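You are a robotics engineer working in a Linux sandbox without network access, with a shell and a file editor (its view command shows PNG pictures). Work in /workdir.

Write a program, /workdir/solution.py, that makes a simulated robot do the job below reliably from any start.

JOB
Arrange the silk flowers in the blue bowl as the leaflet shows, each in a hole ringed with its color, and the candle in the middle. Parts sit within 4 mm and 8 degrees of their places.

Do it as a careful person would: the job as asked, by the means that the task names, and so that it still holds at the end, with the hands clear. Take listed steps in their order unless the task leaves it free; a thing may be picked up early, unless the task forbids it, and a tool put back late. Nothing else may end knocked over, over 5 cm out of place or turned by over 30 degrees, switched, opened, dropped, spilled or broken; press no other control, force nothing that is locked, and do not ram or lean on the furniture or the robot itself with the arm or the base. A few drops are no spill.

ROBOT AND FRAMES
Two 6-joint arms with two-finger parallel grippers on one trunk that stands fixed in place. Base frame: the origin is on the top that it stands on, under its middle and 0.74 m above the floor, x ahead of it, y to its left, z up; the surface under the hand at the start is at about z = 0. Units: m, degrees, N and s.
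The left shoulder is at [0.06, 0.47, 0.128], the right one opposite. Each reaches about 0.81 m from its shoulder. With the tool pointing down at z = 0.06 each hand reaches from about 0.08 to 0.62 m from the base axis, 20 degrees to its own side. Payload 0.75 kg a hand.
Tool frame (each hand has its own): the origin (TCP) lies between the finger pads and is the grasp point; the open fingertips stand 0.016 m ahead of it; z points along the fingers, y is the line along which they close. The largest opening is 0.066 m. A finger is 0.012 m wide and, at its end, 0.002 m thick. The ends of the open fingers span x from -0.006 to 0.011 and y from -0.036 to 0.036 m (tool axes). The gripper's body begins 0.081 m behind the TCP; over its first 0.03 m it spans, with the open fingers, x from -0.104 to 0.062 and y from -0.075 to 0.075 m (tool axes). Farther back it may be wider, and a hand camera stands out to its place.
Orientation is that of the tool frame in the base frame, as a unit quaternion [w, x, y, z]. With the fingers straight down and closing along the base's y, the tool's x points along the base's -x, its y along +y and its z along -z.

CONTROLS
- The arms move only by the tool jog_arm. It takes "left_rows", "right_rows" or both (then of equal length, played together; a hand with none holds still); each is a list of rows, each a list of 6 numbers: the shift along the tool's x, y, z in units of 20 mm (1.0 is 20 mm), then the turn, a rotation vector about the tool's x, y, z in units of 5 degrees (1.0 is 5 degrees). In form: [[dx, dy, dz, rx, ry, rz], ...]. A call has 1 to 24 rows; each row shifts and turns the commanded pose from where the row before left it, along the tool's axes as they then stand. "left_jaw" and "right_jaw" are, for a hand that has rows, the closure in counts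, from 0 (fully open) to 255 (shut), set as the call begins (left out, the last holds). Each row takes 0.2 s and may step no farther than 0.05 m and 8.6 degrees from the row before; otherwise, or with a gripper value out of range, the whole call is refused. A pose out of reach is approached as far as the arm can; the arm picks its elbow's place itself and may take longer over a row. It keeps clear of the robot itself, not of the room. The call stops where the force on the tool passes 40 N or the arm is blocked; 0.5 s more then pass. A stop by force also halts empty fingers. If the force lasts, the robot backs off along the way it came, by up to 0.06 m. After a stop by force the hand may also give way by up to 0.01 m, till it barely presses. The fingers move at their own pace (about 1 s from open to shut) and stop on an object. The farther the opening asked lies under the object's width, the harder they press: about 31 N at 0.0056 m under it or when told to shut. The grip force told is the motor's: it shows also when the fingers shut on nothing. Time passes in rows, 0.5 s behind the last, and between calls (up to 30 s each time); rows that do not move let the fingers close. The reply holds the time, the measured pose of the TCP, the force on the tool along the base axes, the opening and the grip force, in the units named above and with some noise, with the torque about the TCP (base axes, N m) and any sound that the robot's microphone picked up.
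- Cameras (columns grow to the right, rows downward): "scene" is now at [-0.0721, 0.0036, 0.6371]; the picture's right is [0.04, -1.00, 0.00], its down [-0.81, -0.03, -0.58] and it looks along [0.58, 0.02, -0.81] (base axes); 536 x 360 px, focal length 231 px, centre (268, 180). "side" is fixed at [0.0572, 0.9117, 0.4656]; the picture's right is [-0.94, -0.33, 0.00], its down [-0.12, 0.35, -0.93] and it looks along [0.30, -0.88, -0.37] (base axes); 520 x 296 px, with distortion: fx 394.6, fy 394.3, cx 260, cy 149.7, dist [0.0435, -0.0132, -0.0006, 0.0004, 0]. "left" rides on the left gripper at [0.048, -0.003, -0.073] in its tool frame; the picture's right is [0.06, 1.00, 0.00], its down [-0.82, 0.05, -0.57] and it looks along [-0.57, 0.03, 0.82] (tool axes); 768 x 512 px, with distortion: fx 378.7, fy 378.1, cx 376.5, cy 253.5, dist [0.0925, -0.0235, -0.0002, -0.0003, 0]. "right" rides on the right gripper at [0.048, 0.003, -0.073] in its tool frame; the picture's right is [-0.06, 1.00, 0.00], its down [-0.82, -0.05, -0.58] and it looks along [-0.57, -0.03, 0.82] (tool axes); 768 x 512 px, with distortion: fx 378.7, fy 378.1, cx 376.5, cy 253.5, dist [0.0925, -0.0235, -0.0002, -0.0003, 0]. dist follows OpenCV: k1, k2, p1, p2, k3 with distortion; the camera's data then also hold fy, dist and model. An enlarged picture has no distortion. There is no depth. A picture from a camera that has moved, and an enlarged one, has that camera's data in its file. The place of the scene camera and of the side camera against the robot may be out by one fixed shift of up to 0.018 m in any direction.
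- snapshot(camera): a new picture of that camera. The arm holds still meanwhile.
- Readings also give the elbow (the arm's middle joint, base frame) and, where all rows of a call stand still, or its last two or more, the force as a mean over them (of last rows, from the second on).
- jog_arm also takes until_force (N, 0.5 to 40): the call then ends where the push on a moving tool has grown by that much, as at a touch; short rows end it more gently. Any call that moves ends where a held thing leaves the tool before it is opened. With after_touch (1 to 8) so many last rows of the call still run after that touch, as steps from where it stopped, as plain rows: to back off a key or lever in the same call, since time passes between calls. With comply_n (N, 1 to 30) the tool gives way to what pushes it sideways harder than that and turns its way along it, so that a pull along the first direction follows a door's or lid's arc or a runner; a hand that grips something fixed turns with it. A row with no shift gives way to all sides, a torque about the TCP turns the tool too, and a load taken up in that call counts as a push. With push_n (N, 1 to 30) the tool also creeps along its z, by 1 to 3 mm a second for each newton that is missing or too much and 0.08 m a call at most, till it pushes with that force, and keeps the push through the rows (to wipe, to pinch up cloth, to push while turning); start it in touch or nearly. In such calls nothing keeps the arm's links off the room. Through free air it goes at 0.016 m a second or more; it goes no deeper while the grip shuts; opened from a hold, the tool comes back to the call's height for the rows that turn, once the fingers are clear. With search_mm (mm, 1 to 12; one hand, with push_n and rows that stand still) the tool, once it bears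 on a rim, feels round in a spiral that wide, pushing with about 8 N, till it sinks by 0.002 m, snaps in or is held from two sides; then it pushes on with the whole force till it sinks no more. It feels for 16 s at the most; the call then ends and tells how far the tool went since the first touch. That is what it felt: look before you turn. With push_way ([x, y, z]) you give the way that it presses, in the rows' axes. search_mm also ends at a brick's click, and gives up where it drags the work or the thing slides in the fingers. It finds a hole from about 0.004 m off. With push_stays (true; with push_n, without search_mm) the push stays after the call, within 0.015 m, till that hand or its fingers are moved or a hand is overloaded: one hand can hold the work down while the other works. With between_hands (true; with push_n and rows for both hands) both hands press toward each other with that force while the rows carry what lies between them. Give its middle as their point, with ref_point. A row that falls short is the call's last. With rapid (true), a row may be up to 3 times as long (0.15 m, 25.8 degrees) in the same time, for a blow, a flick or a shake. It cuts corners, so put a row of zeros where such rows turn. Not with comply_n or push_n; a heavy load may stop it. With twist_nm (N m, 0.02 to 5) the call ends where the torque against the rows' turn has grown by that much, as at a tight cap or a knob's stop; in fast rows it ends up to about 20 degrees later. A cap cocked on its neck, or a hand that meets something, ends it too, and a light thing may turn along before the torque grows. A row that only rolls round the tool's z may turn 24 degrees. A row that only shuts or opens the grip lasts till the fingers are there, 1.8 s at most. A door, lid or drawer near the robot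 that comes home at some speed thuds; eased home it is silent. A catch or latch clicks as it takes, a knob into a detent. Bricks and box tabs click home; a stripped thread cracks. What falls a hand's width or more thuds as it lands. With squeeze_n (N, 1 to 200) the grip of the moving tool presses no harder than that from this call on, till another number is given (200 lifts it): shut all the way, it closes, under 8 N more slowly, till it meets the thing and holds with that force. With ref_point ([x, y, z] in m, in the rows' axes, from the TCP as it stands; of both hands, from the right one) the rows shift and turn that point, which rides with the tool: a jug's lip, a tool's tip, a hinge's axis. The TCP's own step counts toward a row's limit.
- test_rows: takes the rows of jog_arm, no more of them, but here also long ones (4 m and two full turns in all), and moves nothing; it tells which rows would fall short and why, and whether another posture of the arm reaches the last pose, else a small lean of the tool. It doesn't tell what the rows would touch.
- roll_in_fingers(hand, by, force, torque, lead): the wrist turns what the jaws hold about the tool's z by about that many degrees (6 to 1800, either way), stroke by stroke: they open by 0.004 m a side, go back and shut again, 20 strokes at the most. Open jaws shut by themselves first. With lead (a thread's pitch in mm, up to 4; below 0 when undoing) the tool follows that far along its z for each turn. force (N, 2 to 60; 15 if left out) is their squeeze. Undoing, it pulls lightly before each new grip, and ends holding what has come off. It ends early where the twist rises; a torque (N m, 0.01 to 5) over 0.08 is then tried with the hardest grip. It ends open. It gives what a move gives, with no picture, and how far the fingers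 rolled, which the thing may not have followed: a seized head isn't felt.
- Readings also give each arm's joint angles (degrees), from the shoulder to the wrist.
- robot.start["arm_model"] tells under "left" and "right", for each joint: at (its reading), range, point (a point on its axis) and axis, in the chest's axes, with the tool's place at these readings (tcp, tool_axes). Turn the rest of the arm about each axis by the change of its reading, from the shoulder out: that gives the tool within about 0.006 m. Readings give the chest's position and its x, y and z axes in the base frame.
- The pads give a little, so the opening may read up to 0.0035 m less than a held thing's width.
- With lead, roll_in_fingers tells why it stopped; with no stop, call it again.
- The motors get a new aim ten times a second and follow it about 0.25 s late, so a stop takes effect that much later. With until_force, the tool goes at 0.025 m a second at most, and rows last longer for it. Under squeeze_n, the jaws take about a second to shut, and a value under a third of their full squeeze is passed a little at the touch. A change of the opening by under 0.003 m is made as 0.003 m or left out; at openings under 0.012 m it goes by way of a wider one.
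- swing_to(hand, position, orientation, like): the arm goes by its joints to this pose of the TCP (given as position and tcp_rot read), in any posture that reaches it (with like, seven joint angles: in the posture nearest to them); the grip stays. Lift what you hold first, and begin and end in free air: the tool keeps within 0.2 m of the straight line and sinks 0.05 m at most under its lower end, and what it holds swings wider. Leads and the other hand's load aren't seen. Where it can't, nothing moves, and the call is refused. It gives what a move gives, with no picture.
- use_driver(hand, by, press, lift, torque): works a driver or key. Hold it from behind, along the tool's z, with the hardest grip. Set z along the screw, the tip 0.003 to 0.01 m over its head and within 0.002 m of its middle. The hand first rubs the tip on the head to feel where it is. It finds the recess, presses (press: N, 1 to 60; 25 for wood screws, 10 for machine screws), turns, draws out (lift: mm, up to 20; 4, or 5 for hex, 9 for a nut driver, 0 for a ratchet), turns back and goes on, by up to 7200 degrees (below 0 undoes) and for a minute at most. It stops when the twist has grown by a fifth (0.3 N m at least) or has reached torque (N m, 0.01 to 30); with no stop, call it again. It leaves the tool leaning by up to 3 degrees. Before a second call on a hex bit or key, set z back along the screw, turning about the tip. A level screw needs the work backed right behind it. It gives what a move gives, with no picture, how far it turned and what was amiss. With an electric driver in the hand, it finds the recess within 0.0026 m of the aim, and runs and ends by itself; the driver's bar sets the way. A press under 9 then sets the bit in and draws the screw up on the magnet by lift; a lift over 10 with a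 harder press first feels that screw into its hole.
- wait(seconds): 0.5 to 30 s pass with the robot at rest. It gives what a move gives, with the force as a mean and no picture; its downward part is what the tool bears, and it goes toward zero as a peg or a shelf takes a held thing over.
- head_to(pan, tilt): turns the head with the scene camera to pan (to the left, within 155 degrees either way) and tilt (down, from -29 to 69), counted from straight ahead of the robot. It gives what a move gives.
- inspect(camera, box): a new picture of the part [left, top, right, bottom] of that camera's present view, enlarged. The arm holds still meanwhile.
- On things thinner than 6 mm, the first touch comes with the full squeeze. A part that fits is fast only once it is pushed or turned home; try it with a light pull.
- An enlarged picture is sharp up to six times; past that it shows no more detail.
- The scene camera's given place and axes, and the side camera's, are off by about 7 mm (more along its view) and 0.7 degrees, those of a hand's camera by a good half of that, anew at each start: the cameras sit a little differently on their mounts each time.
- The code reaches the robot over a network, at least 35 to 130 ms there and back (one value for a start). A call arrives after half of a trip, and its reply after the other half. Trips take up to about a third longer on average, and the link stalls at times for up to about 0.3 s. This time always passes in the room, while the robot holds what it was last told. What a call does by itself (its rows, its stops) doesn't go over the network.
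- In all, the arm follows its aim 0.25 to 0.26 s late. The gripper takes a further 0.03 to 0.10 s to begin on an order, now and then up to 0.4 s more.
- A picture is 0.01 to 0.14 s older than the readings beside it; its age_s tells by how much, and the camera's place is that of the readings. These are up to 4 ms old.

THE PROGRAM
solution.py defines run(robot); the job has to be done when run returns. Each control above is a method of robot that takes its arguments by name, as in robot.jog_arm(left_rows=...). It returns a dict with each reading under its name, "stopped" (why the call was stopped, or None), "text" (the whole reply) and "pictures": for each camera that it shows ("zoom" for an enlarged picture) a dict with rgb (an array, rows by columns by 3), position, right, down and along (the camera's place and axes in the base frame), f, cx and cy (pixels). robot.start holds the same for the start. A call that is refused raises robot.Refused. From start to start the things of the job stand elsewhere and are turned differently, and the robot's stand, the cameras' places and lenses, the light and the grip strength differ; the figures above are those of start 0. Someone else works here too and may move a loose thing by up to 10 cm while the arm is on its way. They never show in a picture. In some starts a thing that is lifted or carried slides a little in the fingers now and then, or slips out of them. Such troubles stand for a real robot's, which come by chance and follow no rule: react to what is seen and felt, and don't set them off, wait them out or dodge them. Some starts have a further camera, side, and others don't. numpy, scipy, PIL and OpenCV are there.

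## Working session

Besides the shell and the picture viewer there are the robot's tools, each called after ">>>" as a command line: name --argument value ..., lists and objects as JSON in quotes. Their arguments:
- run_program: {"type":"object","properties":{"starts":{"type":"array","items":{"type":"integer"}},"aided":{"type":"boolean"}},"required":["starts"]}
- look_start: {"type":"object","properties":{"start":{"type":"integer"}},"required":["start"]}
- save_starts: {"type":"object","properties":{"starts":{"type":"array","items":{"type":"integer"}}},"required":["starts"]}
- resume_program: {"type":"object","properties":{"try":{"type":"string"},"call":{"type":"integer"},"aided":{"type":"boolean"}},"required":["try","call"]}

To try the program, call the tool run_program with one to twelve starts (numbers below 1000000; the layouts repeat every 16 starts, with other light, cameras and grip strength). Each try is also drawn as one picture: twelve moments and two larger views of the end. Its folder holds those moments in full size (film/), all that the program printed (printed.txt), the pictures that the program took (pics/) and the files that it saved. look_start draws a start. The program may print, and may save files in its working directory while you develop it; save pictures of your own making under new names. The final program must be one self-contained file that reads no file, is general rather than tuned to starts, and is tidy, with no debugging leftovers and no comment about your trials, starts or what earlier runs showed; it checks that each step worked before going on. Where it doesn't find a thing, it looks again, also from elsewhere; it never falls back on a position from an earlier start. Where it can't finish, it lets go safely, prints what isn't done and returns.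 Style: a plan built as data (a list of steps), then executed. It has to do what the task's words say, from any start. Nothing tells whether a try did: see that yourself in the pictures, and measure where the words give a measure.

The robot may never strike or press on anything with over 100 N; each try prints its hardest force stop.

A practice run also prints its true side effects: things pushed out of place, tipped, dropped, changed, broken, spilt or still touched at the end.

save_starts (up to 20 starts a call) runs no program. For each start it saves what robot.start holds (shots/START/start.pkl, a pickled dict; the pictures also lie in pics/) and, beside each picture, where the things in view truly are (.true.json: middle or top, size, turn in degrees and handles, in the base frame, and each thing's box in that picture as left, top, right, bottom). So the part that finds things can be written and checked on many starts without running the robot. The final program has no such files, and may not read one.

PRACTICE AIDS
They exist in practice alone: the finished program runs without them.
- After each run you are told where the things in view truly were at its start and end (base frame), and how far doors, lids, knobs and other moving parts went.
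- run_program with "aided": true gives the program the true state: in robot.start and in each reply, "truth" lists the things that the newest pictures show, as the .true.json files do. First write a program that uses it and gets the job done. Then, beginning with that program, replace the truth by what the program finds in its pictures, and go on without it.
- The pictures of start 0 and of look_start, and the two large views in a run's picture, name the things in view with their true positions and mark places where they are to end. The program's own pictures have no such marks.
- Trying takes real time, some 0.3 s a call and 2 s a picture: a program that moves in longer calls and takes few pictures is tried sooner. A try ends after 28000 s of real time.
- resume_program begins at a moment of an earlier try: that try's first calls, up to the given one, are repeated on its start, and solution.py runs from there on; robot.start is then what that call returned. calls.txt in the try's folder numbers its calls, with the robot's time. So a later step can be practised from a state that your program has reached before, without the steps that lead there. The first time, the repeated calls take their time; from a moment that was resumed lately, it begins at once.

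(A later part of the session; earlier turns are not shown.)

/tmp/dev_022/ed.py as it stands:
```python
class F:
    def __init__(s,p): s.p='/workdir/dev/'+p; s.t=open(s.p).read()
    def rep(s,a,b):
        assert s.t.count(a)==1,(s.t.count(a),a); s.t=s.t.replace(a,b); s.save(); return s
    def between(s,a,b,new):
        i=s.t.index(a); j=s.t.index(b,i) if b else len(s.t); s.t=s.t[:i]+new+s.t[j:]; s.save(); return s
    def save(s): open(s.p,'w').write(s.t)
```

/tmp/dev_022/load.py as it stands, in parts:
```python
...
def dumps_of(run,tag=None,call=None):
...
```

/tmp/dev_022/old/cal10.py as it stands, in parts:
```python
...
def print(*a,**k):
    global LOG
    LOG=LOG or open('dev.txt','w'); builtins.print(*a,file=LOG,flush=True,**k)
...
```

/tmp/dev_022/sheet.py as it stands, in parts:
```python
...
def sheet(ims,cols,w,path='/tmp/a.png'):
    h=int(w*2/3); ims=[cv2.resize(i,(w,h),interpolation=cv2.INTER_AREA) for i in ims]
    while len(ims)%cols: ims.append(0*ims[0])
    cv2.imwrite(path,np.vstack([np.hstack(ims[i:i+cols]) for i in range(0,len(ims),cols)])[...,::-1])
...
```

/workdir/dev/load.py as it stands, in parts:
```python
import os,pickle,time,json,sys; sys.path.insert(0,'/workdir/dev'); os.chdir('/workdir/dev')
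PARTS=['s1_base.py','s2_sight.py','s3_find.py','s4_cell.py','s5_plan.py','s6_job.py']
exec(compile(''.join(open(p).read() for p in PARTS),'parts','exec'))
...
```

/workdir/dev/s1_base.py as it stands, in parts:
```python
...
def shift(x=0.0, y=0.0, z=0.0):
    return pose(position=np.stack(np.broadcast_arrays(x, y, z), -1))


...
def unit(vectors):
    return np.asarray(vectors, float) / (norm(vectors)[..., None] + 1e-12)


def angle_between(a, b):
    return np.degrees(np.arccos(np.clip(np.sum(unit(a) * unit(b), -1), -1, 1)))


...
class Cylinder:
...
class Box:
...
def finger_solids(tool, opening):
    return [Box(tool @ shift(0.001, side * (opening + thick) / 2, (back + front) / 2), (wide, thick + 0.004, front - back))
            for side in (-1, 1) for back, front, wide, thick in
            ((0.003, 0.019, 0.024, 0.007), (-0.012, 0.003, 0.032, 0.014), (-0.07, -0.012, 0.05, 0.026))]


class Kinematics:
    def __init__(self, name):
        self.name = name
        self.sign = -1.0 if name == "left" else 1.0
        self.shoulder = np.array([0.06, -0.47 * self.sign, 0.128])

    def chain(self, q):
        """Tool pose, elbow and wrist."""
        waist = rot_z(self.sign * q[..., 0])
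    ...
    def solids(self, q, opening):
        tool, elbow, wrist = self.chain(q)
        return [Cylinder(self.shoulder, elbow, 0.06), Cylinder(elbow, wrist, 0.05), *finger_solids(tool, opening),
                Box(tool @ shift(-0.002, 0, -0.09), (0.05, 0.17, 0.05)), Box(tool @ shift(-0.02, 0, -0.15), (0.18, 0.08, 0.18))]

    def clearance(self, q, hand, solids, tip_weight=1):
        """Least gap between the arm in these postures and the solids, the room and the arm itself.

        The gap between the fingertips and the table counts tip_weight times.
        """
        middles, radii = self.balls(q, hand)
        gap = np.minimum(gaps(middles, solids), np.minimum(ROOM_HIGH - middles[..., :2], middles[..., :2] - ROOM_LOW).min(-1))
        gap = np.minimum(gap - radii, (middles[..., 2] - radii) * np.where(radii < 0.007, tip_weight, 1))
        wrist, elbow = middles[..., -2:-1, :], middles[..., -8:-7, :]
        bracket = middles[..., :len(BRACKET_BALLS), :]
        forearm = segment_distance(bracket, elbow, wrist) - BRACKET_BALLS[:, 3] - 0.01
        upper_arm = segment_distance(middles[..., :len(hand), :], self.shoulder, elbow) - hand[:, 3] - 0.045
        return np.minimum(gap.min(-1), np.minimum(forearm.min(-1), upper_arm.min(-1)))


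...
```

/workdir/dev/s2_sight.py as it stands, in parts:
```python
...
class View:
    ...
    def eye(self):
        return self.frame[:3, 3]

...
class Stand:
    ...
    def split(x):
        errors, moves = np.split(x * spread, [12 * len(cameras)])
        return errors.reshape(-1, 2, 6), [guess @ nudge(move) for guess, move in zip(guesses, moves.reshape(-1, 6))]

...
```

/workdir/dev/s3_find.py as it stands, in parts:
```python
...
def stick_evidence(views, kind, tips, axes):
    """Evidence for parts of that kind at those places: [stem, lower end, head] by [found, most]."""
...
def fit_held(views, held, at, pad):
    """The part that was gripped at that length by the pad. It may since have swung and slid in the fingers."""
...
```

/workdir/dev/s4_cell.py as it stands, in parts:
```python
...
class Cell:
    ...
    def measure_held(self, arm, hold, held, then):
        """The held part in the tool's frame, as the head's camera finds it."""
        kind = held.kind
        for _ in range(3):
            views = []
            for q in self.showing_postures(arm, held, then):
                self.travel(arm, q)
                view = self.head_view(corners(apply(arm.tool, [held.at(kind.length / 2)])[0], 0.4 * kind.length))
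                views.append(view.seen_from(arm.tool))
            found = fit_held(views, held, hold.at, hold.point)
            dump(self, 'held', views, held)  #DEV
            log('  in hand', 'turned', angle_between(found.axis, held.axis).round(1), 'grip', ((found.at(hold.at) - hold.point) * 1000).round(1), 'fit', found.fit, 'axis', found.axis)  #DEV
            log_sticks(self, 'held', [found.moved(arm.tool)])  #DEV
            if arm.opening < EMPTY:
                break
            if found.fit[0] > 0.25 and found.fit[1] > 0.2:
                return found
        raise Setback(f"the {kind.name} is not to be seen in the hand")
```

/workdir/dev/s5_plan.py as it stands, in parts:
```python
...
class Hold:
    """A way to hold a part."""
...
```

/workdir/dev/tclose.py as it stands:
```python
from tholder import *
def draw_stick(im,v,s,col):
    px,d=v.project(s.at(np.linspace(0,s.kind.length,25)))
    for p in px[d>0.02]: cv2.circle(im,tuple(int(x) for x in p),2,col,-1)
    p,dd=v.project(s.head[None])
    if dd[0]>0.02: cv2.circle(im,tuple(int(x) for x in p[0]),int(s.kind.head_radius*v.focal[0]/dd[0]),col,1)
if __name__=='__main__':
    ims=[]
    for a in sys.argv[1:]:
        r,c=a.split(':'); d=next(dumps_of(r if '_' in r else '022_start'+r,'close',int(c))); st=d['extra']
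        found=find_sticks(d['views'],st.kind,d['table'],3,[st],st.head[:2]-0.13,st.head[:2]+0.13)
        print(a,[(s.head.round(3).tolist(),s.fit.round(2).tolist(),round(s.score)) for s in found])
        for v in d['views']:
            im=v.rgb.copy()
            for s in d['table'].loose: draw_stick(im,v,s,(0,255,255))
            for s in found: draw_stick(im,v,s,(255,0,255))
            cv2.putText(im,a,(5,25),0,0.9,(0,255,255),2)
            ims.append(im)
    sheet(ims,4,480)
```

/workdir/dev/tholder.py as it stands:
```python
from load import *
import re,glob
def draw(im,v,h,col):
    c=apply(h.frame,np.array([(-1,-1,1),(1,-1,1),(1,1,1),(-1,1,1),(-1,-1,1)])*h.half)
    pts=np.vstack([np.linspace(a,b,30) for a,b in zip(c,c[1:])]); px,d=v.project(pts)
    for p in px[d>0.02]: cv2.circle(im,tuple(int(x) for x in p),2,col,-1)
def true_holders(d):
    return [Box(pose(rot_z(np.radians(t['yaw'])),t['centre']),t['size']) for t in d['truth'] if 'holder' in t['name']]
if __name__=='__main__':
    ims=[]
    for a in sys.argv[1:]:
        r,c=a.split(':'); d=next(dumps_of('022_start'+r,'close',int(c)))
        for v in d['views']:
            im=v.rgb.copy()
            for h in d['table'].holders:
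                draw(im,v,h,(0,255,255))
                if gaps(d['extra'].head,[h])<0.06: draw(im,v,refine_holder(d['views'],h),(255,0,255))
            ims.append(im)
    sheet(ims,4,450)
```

>>> run_program --starts '[80,81,82,85,88,91,93,94]' --aided true

```text
start 80: the program ran to its end; ended at 2076 s after 1122 calls; force stops 0; side effects: none; picture: runs/023_start80/film.png
truly, at the start (base frame, m): footed bowl middle [0.421, 0.144, 0.036], turned -83.0 degrees; flower frog middle [0.254, 0.382, 0.027], turned -116.0 degrees; white silk chrysanthemum middle [0.331, -0.287, 0.016], turned -130.0 degrees; red silk rose middle [0.256, -0.058, 0.013], turned -177.0 degrees; white silk chrysanthemum middle [0.519, 0.317, 0.016], turned -89.0 degrees; red silk rose middle [0.125, 0.104, 0.013], turned -104.0 degrees; white silk chrysanthemum middle [0.424, 0.289, 0.016], turned -112.0 degrees; red silk rose middle [0.504, -0.25, 0.013], turned 39.0 degrees; yellow silk tulip middle [0.521, -0.104, 0.011], turned -178.0 degrees; yellow silk tulip middle [0.418, -0.296, 0.011], turned 93.0 degrees; yellow silk tulip middle [0.234, -0.248, 0.011], turned -156.0 degrees; taper candle middle [0.434, 0.517, 0.102], turned -83.0 degrees; stem holder middle [0.31, -0.13, 0.018], turned -90.0 degrees; stem holder middle [0.42, -0.13, 0.018], turned -90.0 degrees; centerpiece leaflet middle [0.673, 0.18, 0.133], turned -87.0 degrees; stem holder middle [0.442, 0.45, 0.018], turned -83.0 degrees
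truly, at the end (base frame, m): footed bowl middle [0.421, 0.144, 0.036], turned -83.0 degrees; flower frog middle [0.422, 0.145, 0.074], turned -16.0 degrees; white silk chrysanthemum middle [0.379, 0.102, 0.105], turned 93.0 degrees; red silk rose middle [0.363, 0.159, 0.105], turned -119.0 degrees; white silk chrysanthemum middle [0.48, 0.129, 0.105], turned -85.0 degrees; red silk rose middle [0.464, 0.186, 0.106], turned -152.0 degrees; white silk chrysanthemum middle [0.407, 0.203, 0.105], turned -92.0 degrees; red silk rose middle [0.439, 0.087, 0.106], turned 28.0 degrees; yellow silk tulip middle [0.392, 0.176, 0.138], turned 88.0 degrees; yellow silk tulip middle [0.412, 0.103, 0.138], turned -170.0 degrees; yellow silk tulip middle [0.463, 0.157, 0.138], turned 1.0 degrees; taper candle middle [0.423, 0.145, 0.172], turned 3.0 degrees
set white chrysanthemum 3: the white chrysanthemum can't go into a hole as it is held
set red rose 2: something keeps the fingers from the red rose
set red rose 2: the fingers did not close on the red rose
set red rose 2: the right arm was stopped on its way (stopped in row 9 (right hand): the held thing left the tool; the commanded pose is now the measured one)
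set the candle: the left arm was stopped on its way (stopped in row 12 (left hand): the held thing left the tool; the commanded pose is now the measured one)
The centerpiece is done.

start 81: the program ran to its end; ended at 1280 s after 697 calls; force stops 0; side effects: none; picture: runs/023_start81/film.png
truly, at the start (base frame, m): footed bowl middle [0.237, 0.162, 0.036], turned -18.0 degrees; flower frog middle [0.449, 0.133, 0.027], turned -56.0 degrees; white silk chrysanthemum middle [0.262, -0.283, 0.016], turned 180.0 degrees; red silk rose middle [0.114, -0.081, 0.013], turned -22.0 degrees; white silk chrysanthemum middle [0.326, 0.429, 0.016], turned 54.0 degrees; red silk rose middle [0.472, -0.041, 0.013], turned 45.0 degrees; white silk chrysanthemum middle [0.476, 0.279, 0.016], turned -108.0 degrees; red silk rose middle [0.51, -0.19, 0.013], turned -164.0 degrees; yellow silk tulip middle [0.158, 0.023, 0.011], turned -52.0 degrees; yellow silk tulip middle [0.14, -0.177, 0.011], turned -2.0 degrees; yellow silk tulip middle [0.294, -0.358, 0.01], turned -134.0 degrees; taper candle middle [0.418, 0.442, 0.102], turned -89.0 degrees; stem holder middle [0.232, -0.117, 0.018], turned -100.0 degrees; stem holder middle [0.407, -0.214, 0.018], turned -84.0 degrees; stem holder middle [0.418, 0.374, 0.018], turned -89.0 degrees; centerpiece leaflet middle [0.664, 0.026, 0.133], turned -91.0 degrees
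truly, at the end (base frame, m): footed bowl middle [0.237, 0.162, 0.036], turned -18.0 degrees; flower frog middle [0.236, 0.161, 0.074], turned 15.0 degrees; white silk chrysanthemum middle [0.222, 0.103, 0.105], turned 107.0 degrees; red silk rose middle [0.251, 0.219, 0.106], turned -144.0 degrees; white silk chrysanthemum middle [0.193, 0.204, 0.105], turned 4.0 degrees; red silk rose middle [0.178, 0.145, 0.106], turned -72.0 degrees; white silk chrysanthemum middle [0.295, 0.177, 0.105], turned -116.0 degrees; red silk rose middle [0.28, 0.12, 0.106], turned 47.0 degrees; yellow silk tulip middle [0.267, 0.192, 0.138], turned -1.0 degrees; yellow silk tulip middle [0.248, 0.12, 0.138], turned -177.0 degrees; yellow silk tulip middle [0.195, 0.173, 0.138], turned -11.0 degrees; taper candle middle [0.236, 0.162, 0.172], turned -177.0 degrees; stem holder middle [0.418, 0.374, 0.018], turned -89.0 degrees
set red rose 3: the fingers did not close on the red rose
set the candle: no loose candle is in sight
The centerpiece is done.

start 82: the program ran to its end; ended at 1305 s after 685 calls; force stops 0; side effects: none; picture: runs/023_start82/film.png
truly, at the start (base frame, m): footed bowl middle [0.348, 0.023, 0.036], turned -9.0 degrees; flower frog middle [0.269, 0.21, 0.027], turned -96.0 degrees; white silk chrysanthemum middle [0.217, -0.339, 0.016], turned -138.0 degrees; red silk rose middle [0.188, -0.124, 0.017], turned -156.0 degrees; white silk chrysanthemum middle [0.516, 0.356, 0.016], turned -97.0 degrees; red silk rose middle [0.303, -0.433, 0.013], turned 136.0 degrees; white silk chrysanthemum middle [0.305, 0.371, 0.016], turned -55.0 degrees; red silk rose middle [0.528, -0.397, 0.013], turned 101.0 degrees; yellow silk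 tulip middle [0.197, -0.076, 0.011], turned 126.0 degrees; yellow silk tulip middle [0.601, -0.258, 0.01], turned -153.0 degrees; yellow silk tulip middle [0.574, -0.299, 0.011], turned 24.0 degrees; taper candle middle [0.432, 0.398, 0.102], turned -94.0 degrees; stem holder middle [0.29, -0.255, 0.018], turned -85.0 degrees; stem holder middle [0.428, 0.33, 0.018], turned -94.0 degrees; stem holder middle [0.42, -0.23, 0.018], turned -90.0 degrees; centerpiece leaflet middle [0.67, 0.074, 0.133], turned -93.0 degrees
truly, at the end (base frame, m): footed bowl middle [0.348, 0.023, 0.036], turned -9.0 degrees; flower frog middle [0.349, 0.022, 0.074], turned -120.0 degrees; white silk chrysanthemum middle [0.319, 0.074, 0.105], turned 24.0 degrees; red silk rose middle [0.378, 0.074, 0.106], turned -168.0 degrees; white silk chrysanthemum middle [0.319, -0.031, 0.105], turned -103.0 degrees; red silk rose middle [0.29, 0.022, 0.106], turned -16.0 degrees; white silk chrysanthemum middle [0.409, 0.022, 0.105], turned -103.0 degrees; red silk rose middle [0.38, -0.029, 0.106], turned 35.0 degrees; yellow silk tulip middle [0.349, -0.021, 0.138], turned -173.0 degrees; yellow silk tulip middle [0.313, 0.044, 0.138], turned -82.0 degrees; yellow silk tulip middle [0.385, 0.042, 0.138], turned 119.0 degrees; taper candle middle [0.349, 0.021, 0.172], turned 124.0 degrees
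set the candle: no loose candle is in sight
The centerpiece is done.

start 85: the program ran to its end; ended at 1555 s after 834 calls; force stops 0; side effects: none; picture: runs/023_start85/film.png
truly, at the start (base frame, m): footed bowl middle [0.378, 0.119, 0.036], turned 95.0 degrees; flower frog middle [0.149, 0.276, 0.027], turned -115.0 degrees; white silk chrysanthemum middle [0.515, -0.152, 0.016], turned -108.0 degrees; red silk rose middle [0.222, -0.534, 0.014], turned -163.0 degrees; white silk chrysanthemum middle [0.373, 0.536, 0.016], turned -4.0 degrees; red silk rose middle [0.323, -0.403, 0.016], turned -70.0 degrees; white silk chrysanthemum middle [0.542, 0.342, 0.052], turned -46.0 degrees; red silk rose middle [0.188, -0.017, 0.013], turned 74.0 degrees; yellow silk tulip middle [0.416, -0.383, 0.011], turned 83.0 degrees; yellow silk tulip middle [0.306, -0.043, 0.011], turned -141.0 degrees; yellow silk tulip middle [0.362, -0.461, 0.011], turned -91.0 degrees; taper candle middle [0.406, 0.464, 0.102], turned -70.0 degrees; stem holder middle [0.363, -0.258, 0.018], turned -84.0 degrees; stem holder middle [0.228, -0.222, 0.018], turned -96.0 degrees; stem holder middle [0.429, 0.4, 0.018], turned -70.0 degrees; centerpiece leaflet middle [0.64, 0.133, 0.133], turned -84.0 degrees
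truly, at the end (base frame, m): footed bowl middle [0.377, 0.119, 0.036], turned 96.0 degrees; flower frog middle [0.379, 0.119, 0.074], turned 0.0 degrees; white silk chrysanthemum middle [0.348, 0.067, 0.105], turned 103.0 degrees; red silk rose middle [0.408, 0.067, 0.106], turned 136.0 degrees; white silk chrysanthemum middle [0.439, 0.121, 0.105], turned -64.0 degrees; red silk rose middle [0.409, 0.173, 0.105], turned 59.0 degrees; white silk chrysanthemum middle [0.348, 0.171, 0.105], turned -77.0 degrees; red silk rose middle [0.319, 0.118, 0.106], turned -53.0 degrees; yellow silk tulip middle [0.378, 0.076, 0.138], turned -174.0 degrees; yellow silk tulip middle [0.414, 0.143, 0.138], turned -7.0 degrees; yellow silk tulip middle [0.342, 0.14, 0.138], turned -121.0 degrees; taper candle middle [0.379, 0.119, 0.172], turned -134.0 degrees
put the frog into the bowl: the frog does not come to rest in the bowl
set white chrysanthemum 3: the white chrysanthemum can't go into a hole as it is held
set the candle: no loose candle is in sight
The centerpiece is done.

start 88: the program ran to its end; ended at 1371 s after 756 calls; force stops 0; side effects: none; picture: runs/023_start88/film.png
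truly, at the start (base frame, m): footed bowl middle [0.227, 0.144, 0.036], turned -101.0 degrees; flower frog middle [0.257, 0.34, 0.027], turned -97.0 degrees; white silk chrysanthemum middle [0.457, -0.363, 0.016], turned 107.0 degrees; red silk rose middle [0.509, -0.102, 0.013], turned -32.0 degrees; white silk chrysanthemum middle [0.449, 0.466, 0.016], turned -137.0 degrees; red silk rose middle [0.167, -0.01, 0.013], turned -102.0 degrees; white silk chrysanthemum middle [0.385, 0.17, 0.016], turned 80.0 degrees; red silk rose middle [0.28, -0.372, 0.014], turned 123.0 degrees; yellow silk tulip middle [0.462, 0.135, 0.011], turned 168.0 degrees; yellow silk tulip middle [0.525, -0.245, 0.011], turned 162.0 degrees; yellow silk tulip middle [0.38, 0.111, 0.011], turned -44.0 degrees; taper candle middle [0.509, 0.446, 0.102], turned -108.0 degrees; stem holder middle [0.311, -0.147, 0.018], turned -90.0 degrees; stem holder middle [0.42, -0.13, 0.018], turned -90.0 degrees; stem holder middle [0.488, 0.381, 0.018], turned -108.0 degrees; centerpiece leaflet middle [0.666, 0.213, 0.133], turned -91.0 degrees
truly, at the end (base frame, m): footed bowl middle [0.227, 0.144, 0.036], turned -101.0 degrees; flower frog middle [0.228, 0.144, 0.074], turned 119.0 degrees; white silk chrysanthemum middle [0.197, 0.092, 0.105], turned -73.0 degrees; red silk rose middle [0.256, 0.091, 0.106], turned 167.0 degrees; white silk chrysanthemum middle [0.198, 0.196, 0.105], turned -40.0 degrees; red silk rose middle [0.258, 0.195, 0.106], turned -161.0 degrees; white silk chrysanthemum middle [0.288, 0.142, 0.105], turned -149.0 degrees; red silk rose middle [0.167, 0.145, 0.105], turned -118.0 degrees; yellow silk tulip middle [0.266, 0.165, 0.138], turned -37.0 degrees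; yellow silk tulip middle [0.23, 0.101, 0.138], turned -152.0 degrees; yellow silk tulip middle [0.191, 0.166, 0.138], turned 72.0 degrees; taper candle middle [0.228, 0.144, 0.172], turned -153.0 degrees
put the frog into the bowl: the frog is not where it should be
set white chrysanthemum 3: the white chrysanthemum has been moved
The centerpiece is done.

start 91: the program ran to its end; ended at 1142 s after 620 calls; force stops 0; side effects: none; picture: runs/023_start91/film.png
truly, at the start (base frame, m): footed bowl middle [0.402, 0.07, 0.036], turned 89.0 degrees; flower frog middle [0.158, 0.235, 0.027], turned 157.0 degrees; white silk chrysanthemum middle [0.166, -0.145, 0.016], turned 71.0 degrees; red silk rose middle [0.248, 0.033, 0.013], turned 155.0 degrees; white silk chrysanthemum middle [0.25, 0.592, 0.016], turned -11.0 degrees; red silk rose middle [0.267, -0.359, 0.013], turned -97.0 degrees; white silk chrysanthemum middle [0.47, 0.37, 0.016], turned -98.0 degrees; red silk rose middle [0.461, -0.255, 0.013], turned -140.0 degrees; yellow silk tulip middle [0.206, -0.345, 0.011], turned -179.0 degrees; yellow silk tulip middle [0.348, -0.357, 0.011], turned 81.0 degrees; yellow silk tulip middle [0.465, -0.146, 0.011], turned 48.0 degrees; taper candle middle [0.326, 0.523, 0.102], turned -80.0 degrees; stem holder middle [0.377, -0.2, 0.018], turned -89.0 degrees; stem holder middle [0.267, -0.202, 0.018], turned -89.0 degrees; stem holder middle [0.338, 0.456, 0.018], turned -80.0 degrees; centerpiece leaflet middle [0.62, 0.085, 0.133], turned -89.0 degrees
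truly, at the end (base frame, m): footed bowl middle [0.402, 0.07, 0.036], turned 89.0 degrees; flower frog middle [0.402, 0.07, 0.074], turned 135.0 degrees; white silk chrysanthemum middle [0.461, 0.086, 0.105], turned -88.0 degrees; red silk rose middle [0.417, 0.128, 0.106], turned -153.0 degrees; white silk chrysanthemum middle [0.36, 0.113, 0.105], turned 49.0 degrees; red silk rose middle [0.446, 0.026, 0.105], turned -58.0 degrees; white silk chrysanthemum middle [0.387, 0.012, 0.105], turned -88.0 degrees; red silk rose middle [0.345, 0.054, 0.106], turned -27.0 degrees; yellow silk tulip middle [0.432, 0.101, 0.138], turned -15.0 degrees; yellow silk tulip middle [0.413, 0.029, 0.138], turned -155.0 degrees; yellow silk tulip middle [0.361, 0.081, 0.138], turned 86.0 degrees; taper candle middle [0.403, 0.07, 0.172], turned -80.0 degrees; stem holder middle [0.338, 0.456, 0.018], turned -80.0 degrees
The centerpiece is done.

start 93: the program ran to its end; ended at 1225 s after 648 calls; force stops 0; side effects: none; picture: runs/023_start93/film.png
truly, at the start (base frame, m): footed bowl middle [0.362, 0.079, 0.036], turned 2.0 degrees; flower frog middle [0.241, 0.252, 0.027], turned 94.0 degrees; white silk chrysanthemum middle [0.501, -0.203, 0.016], turned -131.0 degrees; red silk rose middle [0.219, 0.06, 0.013], turned 154.0 degrees; white silk chrysanthemum middle [0.372, 0.558, 0.016], turned 5.0 degrees; red silk rose middle [0.289, -0.182, 0.067], turned 63.0 degrees; white silk chrysanthemum middle [0.251, 0.41, 0.016], turned 88.0 degrees; red silk rose middle [0.124, -0.188, 0.013], turned -14.0 degrees; yellow silk tulip middle [0.388, -0.043, 0.011], turned -40.0 degrees; yellow silk tulip middle [0.351, -0.4, 0.011], turned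 131.0 degrees; yellow silk tulip middle [0.415, -0.423, 0.016], turned -117.0 degrees; taper candle middle [0.364, 0.412, 0.102], turned -76.0 degrees; stem holder middle [0.4, -0.211, 0.018], turned -87.0 degrees; stem holder middle [0.291, -0.217, 0.018], turned -87.0 degrees; stem holder middle [0.38, 0.346, 0.018], turned -76.0 degrees; centerpiece leaflet middle [0.585, 0.086, 0.133], turned -93.0 degrees
truly, at the end (base frame, m): footed bowl middle [0.362, 0.08, 0.036], turned 2.0 degrees; flower frog middle [0.363, 0.08, 0.074], turned -15.0 degrees; white silk chrysanthemum middle [0.321, 0.037, 0.105], turned 137.0 degrees; red silk rose middle [0.403, 0.123, 0.106], turned -160.0 degrees; white silk chrysanthemum middle [0.42, 0.064, 0.105], turned -77.0 degrees; red silk rose middle [0.378, 0.023, 0.106], turned 170.0 degrees; white silk chrysanthemum middle [0.347, 0.139, 0.105], turned 2.0 degrees; red silk rose middle [0.306, 0.096, 0.106], turned -31.0 degrees; yellow silk tulip middle [0.332, 0.11, 0.138], turned 65.0 degrees; yellow silk tulip middle [0.351, 0.039, 0.138], turned 151.0 degrees; yellow silk tulip middle [0.404, 0.092, 0.138], turned -1.0 degrees; taper candle middle [0.362, 0.08, 0.172], turned 138.0 degrees; stem holder middle [0.378, 0.347, 0.018], turned -76.0 degrees
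The centerpiece is done.

start 94: the program ran to its end; ended at 1253 s after 700 calls; force stops 0; side effects: none; picture: runs/023_start94/film.png
truly, at the start (base frame, m): footed bowl middle [0.367, 0.103, 0.036], turned -80.0 degrees; flower frog middle [0.08, 0.205, 0.027], turned 6.0 degrees; white silk chrysanthemum middle [0.183, -0.19, 0.016], turned -167.0 degrees; red silk rose middle [0.383, -0.335, 0.029], turned 158.0 degrees; white silk chrysanthemum middle [0.291, 0.522, 0.016], turned -14.0 degrees; red silk rose middle [0.514, -0.169, 0.013], turned -50.0 degrees; white silk chrysanthemum middle [0.404, 0.292, 0.016], turned 80.0 degrees; red silk rose middle [0.19, 0.069, 0.013], turned -55.0 degrees; yellow silk tulip middle [0.388, -0.046, 0.011], turned 88.0 degrees; yellow silk tulip middle [0.257, -0.364, 0.011], turned 108.0 degrees; yellow silk tulip middle [0.185, -0.073, 0.011], turned 178.0 degrees; taper candle middle [0.272, 0.447, 0.102], turned -67.0 degrees; stem holder middle [0.26, -0.18, 0.018], turned -90.0 degrees; stem holder middle [0.37, -0.18, 0.018], turned -90.0 degrees; centerpiece leaflet middle [0.63, 0.161, 0.133], turned -92.0 degrees; stem holder middle [0.299, 0.384, 0.018], turned -67.0 degrees
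truly, at the end (base frame, m): footed bowl middle [0.366, 0.104, 0.036], turned -80.0 degrees; flower frog middle [0.368, 0.103, 0.074], turned 105.0 degrees; white silk chrysanthemum middle [0.325, 0.06, 0.105], turned -31.0 degrees; red silk rose middle [0.311, 0.119, 0.106], turned -9.0 degrees; white silk chrysanthemum middle [0.426, 0.088, 0.105], turned -84.0 degrees; red silk rose middle [0.385, 0.046, 0.106], turned 57.0 degrees; white silk chrysanthemum middle [0.351, 0.161, 0.105], turned -77.0 degrees; red silk rose middle [0.408, 0.146, 0.106], turned -170.0 degrees; yellow silk tulip middle [0.336, 0.131, 0.138], turned 138.0 degrees; yellow silk tulip middle [0.357, 0.061, 0.138], turned -179.0 degrees; yellow silk tulip middle [0.408, 0.116, 0.138], turned -20.0 degrees; taper candle middle [0.368, 0.103, 0.172], turned -112.0 degrees; stem holder middle [0.298, 0.384, 0.018], turned -67.0 degrees
set the candle: no loose candle is in sight
The centerpiece is done.
```

```bash
cd /workdir/dev; for r in 80 85; do echo "== $r"; grep -h "errand\|SETBACK\|grip\|in hand\|NOT IN\|pushed\| holder \[\|at grasp" ../runs/023_start$r/dev.txt | sed 's/  */ /g; s/|[0-9]*|[0-9]*s//' | grep -B7 SETBACK | cut -c1-130; done
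```

```text
== 80
[283] in hand turned 8.0 grip [ 0. 0. -0.] fit [1. 1. 0.] axis [0.9903 0.0954 0.1008]
[293] pushed 5.4 True [-2. 4.1 7.6] 0.0361
[293] NOT IN
[298] in hand turned 10.0 grip [ 0. 0. -0.] fit [1. 1. 0.] axis [ 0.9966 -0.0696 0.0432]
[306] pushed -2.4 True [-3.2 6.1 8.5] 0.0358
[306] NOT IN
[311] in hand turned 8.2 grip [ 0. -0. -0.] fit [1. 1. 0.] axis [ 0.9748 -0.1805 0.1308]
[312] SETBACK Setback("the white chrysanthemum can't go into a hole as it is held") 
--
[424] in hand turned 3.6 grip [2. 0.2 0.9] fit [0.9943 0.8197 1. ] axis [-0.8362 -0.0273 -0.5477]
[432] pushed -3.7 True [2.1 2.2 8.7] 0.0335
[432] NOT IN
[437] in hand turned 4.0 grip [ 0. -0.1 3.1] fit [0.9995 0.9992 0.9871] axis [-0.8415 -0.0954 -0.5317]
[451] pushed 23.2 True [0.1 1.4 6.5] 0.0334
[459] holder [ 0.43 -0.124] moved [0.5 0.1] 1.0 ERR [9.6 5.9]
[459] errand right lean 60 at 0.103 hole 180 [ 0.4959 -0.207 0.0224]
[468] SETBACK Setback('something keeps the fingers from the red rose') 
[509] holder [ 0.434 -0.123] moved [ 0.8 -3.6] 0.6 ERR [13.6 7. ]
[509] errand right lean -120 at 0.103 hole None [ 0.4954 -0.205 0.0205]
[519] at grasp [ 2.5 -0.1 -3.7] [ 1.6 -0.6 1.2]
[520] grip 0.007 0.032
[521] SETBACK Setback('the fingers did not close on the red rose') 
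--
[568] holder [ 0.324 -0.128] moved [-2.5 -6. ] 1.4 ERR [13.6 2.1]
[568] errand left lean 90 at 0.103 hole None [ 0.2645 -0.0989 0.0212]
[578] at grasp [-2.2 1.9 -4. ] [-1.7 4.9 2.7]
[579] grip 0.0353 0.032
[597] errand right lean -45 at 0.103 hole 180 [0.1193 0.1513 0.0202]
[606] at grasp [-0.2 -0.3 -0.6] [-1.3 -4.1 0.4]
[607] grip 0.0352 0.032
[609] SETBACK Setback('the right arm was stopped on its way (stopped in row 9 (right hand): the held thing left the tool; the comm
--
[953] at grasp [-0.7 -0.6 -0.4] [0.8 2.1 1.4]
[954] grip 0.0241 0.023
[960] in hand turned 0.5 grip [-3.1 -0.9 -1. ] fit [0.8042 0.9507 0.8125] axis [-0.7134 0.0007 -0.7007]
[974] pushed 23.8 True [-0.8 1.6 5.3] 0.0228
[982] errand left lean 60 at 0.165 hole 0 [0.1672 0.2009 0.0087]
[993] at grasp [-0.5 1.1 -1.2] [-0.5 -0.9 1.7]
[994] grip 0.0139 0.013
[995] SETBACK Setback('the left arm was stopped on its way (stopped in row 12 (left hand): the held thing left the tool; the comma
== 85
[70] at grasp [-0.4 -0.8 0.7] [-0.1 -1. 0.3]
[71] grip 0.0272 0.0274
[116] SETBACK Setback('the frog does not come to rest in the bowl') 
--
[295] grip 0.0355 0.036
[300] in hand turned 0.4 grip [-1.5 -0.2 1.6] fit [0.9964 0.9965 0.6665] axis [-0.8692 -0.0039 -0.4944]
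[315] pushed 25.4 True [3.7 0.3 4.8] 0.0355
[323] errand left lean -90 at 0.102 hole 120 [0.5673 0.358 0.0221]
[332] at grasp [ 0.1 -0.5 -0.2] [0.9 0.2 0.4]
[333] grip 0.0352 0.036
[339] in hand turned 12.0 grip [ 4. -0.4 8.4] fit [1. 1. 0.8125] axis [ 0.9781 -0.1517 0.1426]
[340] SETBACK Setback("the white chrysanthemum can't go into a hole as it is held") 
--
[700] at grasp [0.3 0.3 0.5] [0.4 0.9 1.7]
[701] grip 0.0141 0.013
[711] errand left lean 45 at 0.158 hole 30 [0.2617 0.0095 0.0162]
[721] at grasp [-0.2 0.5 0.6] [-0.7 2.9 1.1]
[722] grip 0.0236 0.023
[728] in hand turned 0.4 grip [-3.5 0.1 -0.3] fit [0.9895 0.9968 0.9728] axis [-0.7056 0.0073 -0.7085]
[742] pushed 23.7 True [ 4.1 -0.1 4.6] 0.0236
[745] SETBACK Setback('no loose candle is in sight') 
```

```bash
cd /workdir/dev; cat > theld.py <<'EOF'
from tclose import *
ims=[]
for a in sys.argv[1:]:
    r,c=a.split(':'); d=next(dumps_of(r,'held',int(c))); h=d['extra']; V=d['views']
    ac=[unit(np.cross(h.axis,h.tip-v.eye)) for v in V]
    print(a,'eyes',[(v.eye*100).round().tolist() for v in V],'apart',angle_between(*ac).round(),'axis',h.axis.round(2).tolist())
    for v in V:
        im=v.rgb.copy(); draw_stick(im,v,h,(0,255,255)); cv2.putText(im,a[4:],(5,25),0,0.9,(0,255,255),2); ims.append(im)
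sheet(ims,4,450)
EOF
python theld.py 023_start80:283 023_start80:298 023_start85:339 023_start80:424; grep -h "errand" ../runs/023_start80/dev.txt | sed -n 3p;  grep -h " held " ../runs/023_start8[05]/dev.txt | sed 's/  */ /g' | grep "^.\(283\|298\|311\|339\|424\)"
```

```text
023_start80:283 eyes [[6.0, -56.0, -44.0], [1.0, 33.0, -66.0]] apart 78.0 axis [1.0, 0.0, -0.0]
023_start80:298 eyes [[8.0, 45.0, -33.0], [7.0, -39.0, -66.0]] apart 83.0 axis [0.99, 0.1, 0.1]
023_start85:339 eyes [[-9.0, -36.0, -63.0], [3.0, 55.0, -27.0]] apart 93.0 axis [1.0, 0.0, -0.0]
023_start80:424 eyes [[7.0, -51.0, -38.0], [-29.0, -51.0, 37.0]] apart 78.0 axis [-0.87, 0.0, -0.5]
[267|308|478s]   errand left lean -90 at 0.102 hole 0 [0.4128 0.2547 0.0233]
[283|326|509s] held chrys mid [0.416 0.376 0.202] axis [0.37 0.39 0.84] fit [1. 1. 0.] score 17 ERR [-3.5 11.3 0.2] dtilt 0.6
[298|344|532s] held chrys mid [0.42 0.434 0.21 ] axis [-0.07 0.56 0.82] fit [1. 1. 0.] score 17 ERR [3.2 4.8 2.5] dtilt 2.5
[311|360|552s] held chrys mid [0.277 0.358 0.168] axis [-0.01 0.72 0.7 ] fit [1. 1. 0.] score 17 ERR [10.4 0.4 4.3] dtilt 5.7
[424|487|768s] held rose mid [0.414 0.308 0.219] axis [0.47 0.05 0.88] fit [0.99 0.82 1. ] score 38 ERR [ 6. 5.9 -0.8] dtilt 3.3
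[339|382|612s] held chrys mid [0.268 0.217 0.167] axis [0.35 0.78 0.52] fit [1. 1. 0.81] score 18 ERR [-2.4 -2.3 4.2] dtilt 7.0
```

View /tmp/a.png

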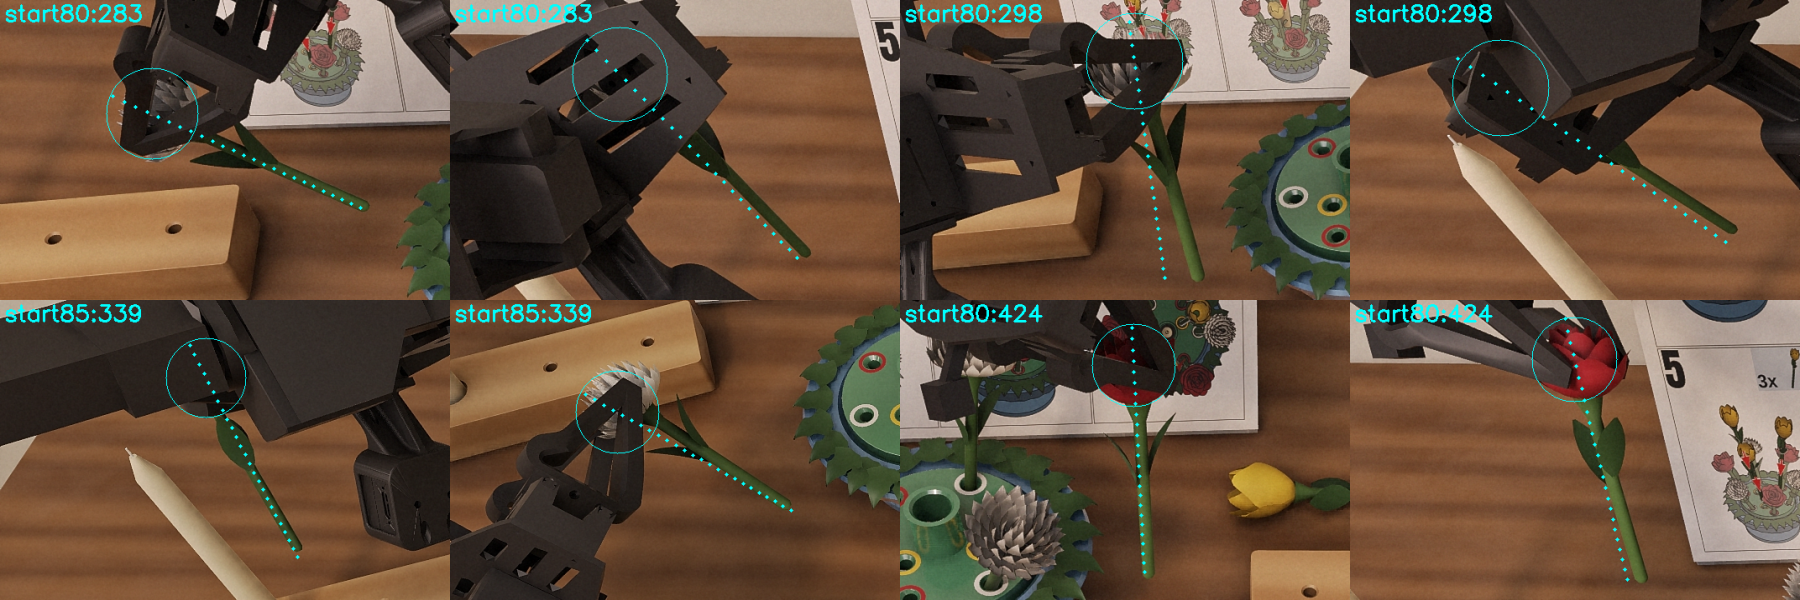

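```bash
cd /workdir/dev; python - <<'EOF'
from ed import F
f=F('s1_base.py')
f.between('''        return [Cylinder(self.shoulder, elbow, 0.06), Cylinder(elbow, wrist, 0.05), *finger_solids''','    def clearance','''        return [Cylinder(self.shoulder, elbow, 0.06), Cylinder(elbow, wrist, 0.045), *hand_solids(tool, opening)]

''')
f.rep('class Kinematics:','''def hand_solids(tool, opening):
    return finger_solids(tool, opening) + [Box(tool @ shift(x, 0, z), size) for x, z, size in (
        (-0.002, -0.09, (0.05, 0.165, 0.04)), (-0.008, -0.16, (0.072, 0.072, 0.14)), (-0.07, -0.118, (0.08, 0.062, 0.048)),
        (0.045, -0.09, (0.04, 0.035, 0.05)))]


class Kinematics:''')
f=F('s4_cell.py')
f.rep('''            if found.fit[0] > 0.25 and found.fit[1] > 0.2:
''','''            if found.fit[1] > 0.2 and all(stick_evidence([view], kind, found.tip, found.axis)[0, 0] > 3 for view in views):
''')
EOF
cat > theld2.py <<'EOF'
from tclose import *
S=[]; ims=[]
for r in (80,81,82,85,88,91,93,94):
    for d in dumps_of(f'023_start{r}','held'):
        h=d['extra']; V=d['views']; k=h.kind
        for v in V: v.blockers=hand_solids(np.eye(4),k.grip_width)
        hold=Hold(k,k.head,0,0,0,0,0); pad=h.head*(1,0,1)
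        f=fit_held(V,h,k.head,pad); ev=np.array([stick_evidence([v],k,f.tip,f.axis) for v in V])
        S.append(np.r_[ev[:,0,0].min(),ev[:,0,1].min(),f.fit[1]])
        if S[-1][0]<7 or S[-1][2]<0.5 or (r,d['call']) in((80,283),(85,339)):
            print(r,d['call'],k.name[-5:],'stem',ev[:,0].round(1).tolist(),'end',ev[:,1,0],f.axis.round(2).tolist())
            for v in V:
                im=v.rgb.copy(); im[v.free_depth<2]=im[v.free_depth<2]//2+np.uint8((0,0,100)); draw_stick(im,v,f,(0,255,255)); cv2.putText(im,f"{r}:{d['call']}",(5,25),0,0.9,(0,255,255),2); ims.append(im)
print(len(S),np.percentile(S,[0,5,50],axis=0)); sheet(ims[:16],4,450)
EOF
python theld2.py
```

```text
80 283 hemum stem [[12.9, 13.0], [11.5, 13.0]] end [3.5 3.3] [1.0, -0.04, 0.03]
85 339 hemum stem [[12.9, 13.0], [13.0, 13.0]] end [3.9 3.8] [1.0, -0.03, 0.09]
93 292  rose stem [[8.5, 13.0], [3.9, 13.0]] end [3.8 3.9] [-0.67, -0.01, -0.74]
93 453 tulip stem [[6.6, 13.0], [12.5, 13.0]] end [-2.1  3.9] [0.61, -0.02, -0.79]
93 [[ 3.9 10.4  0.2]
 [ 8.5 11.1  0.8]
 [12.3 13.   1. ]]
```

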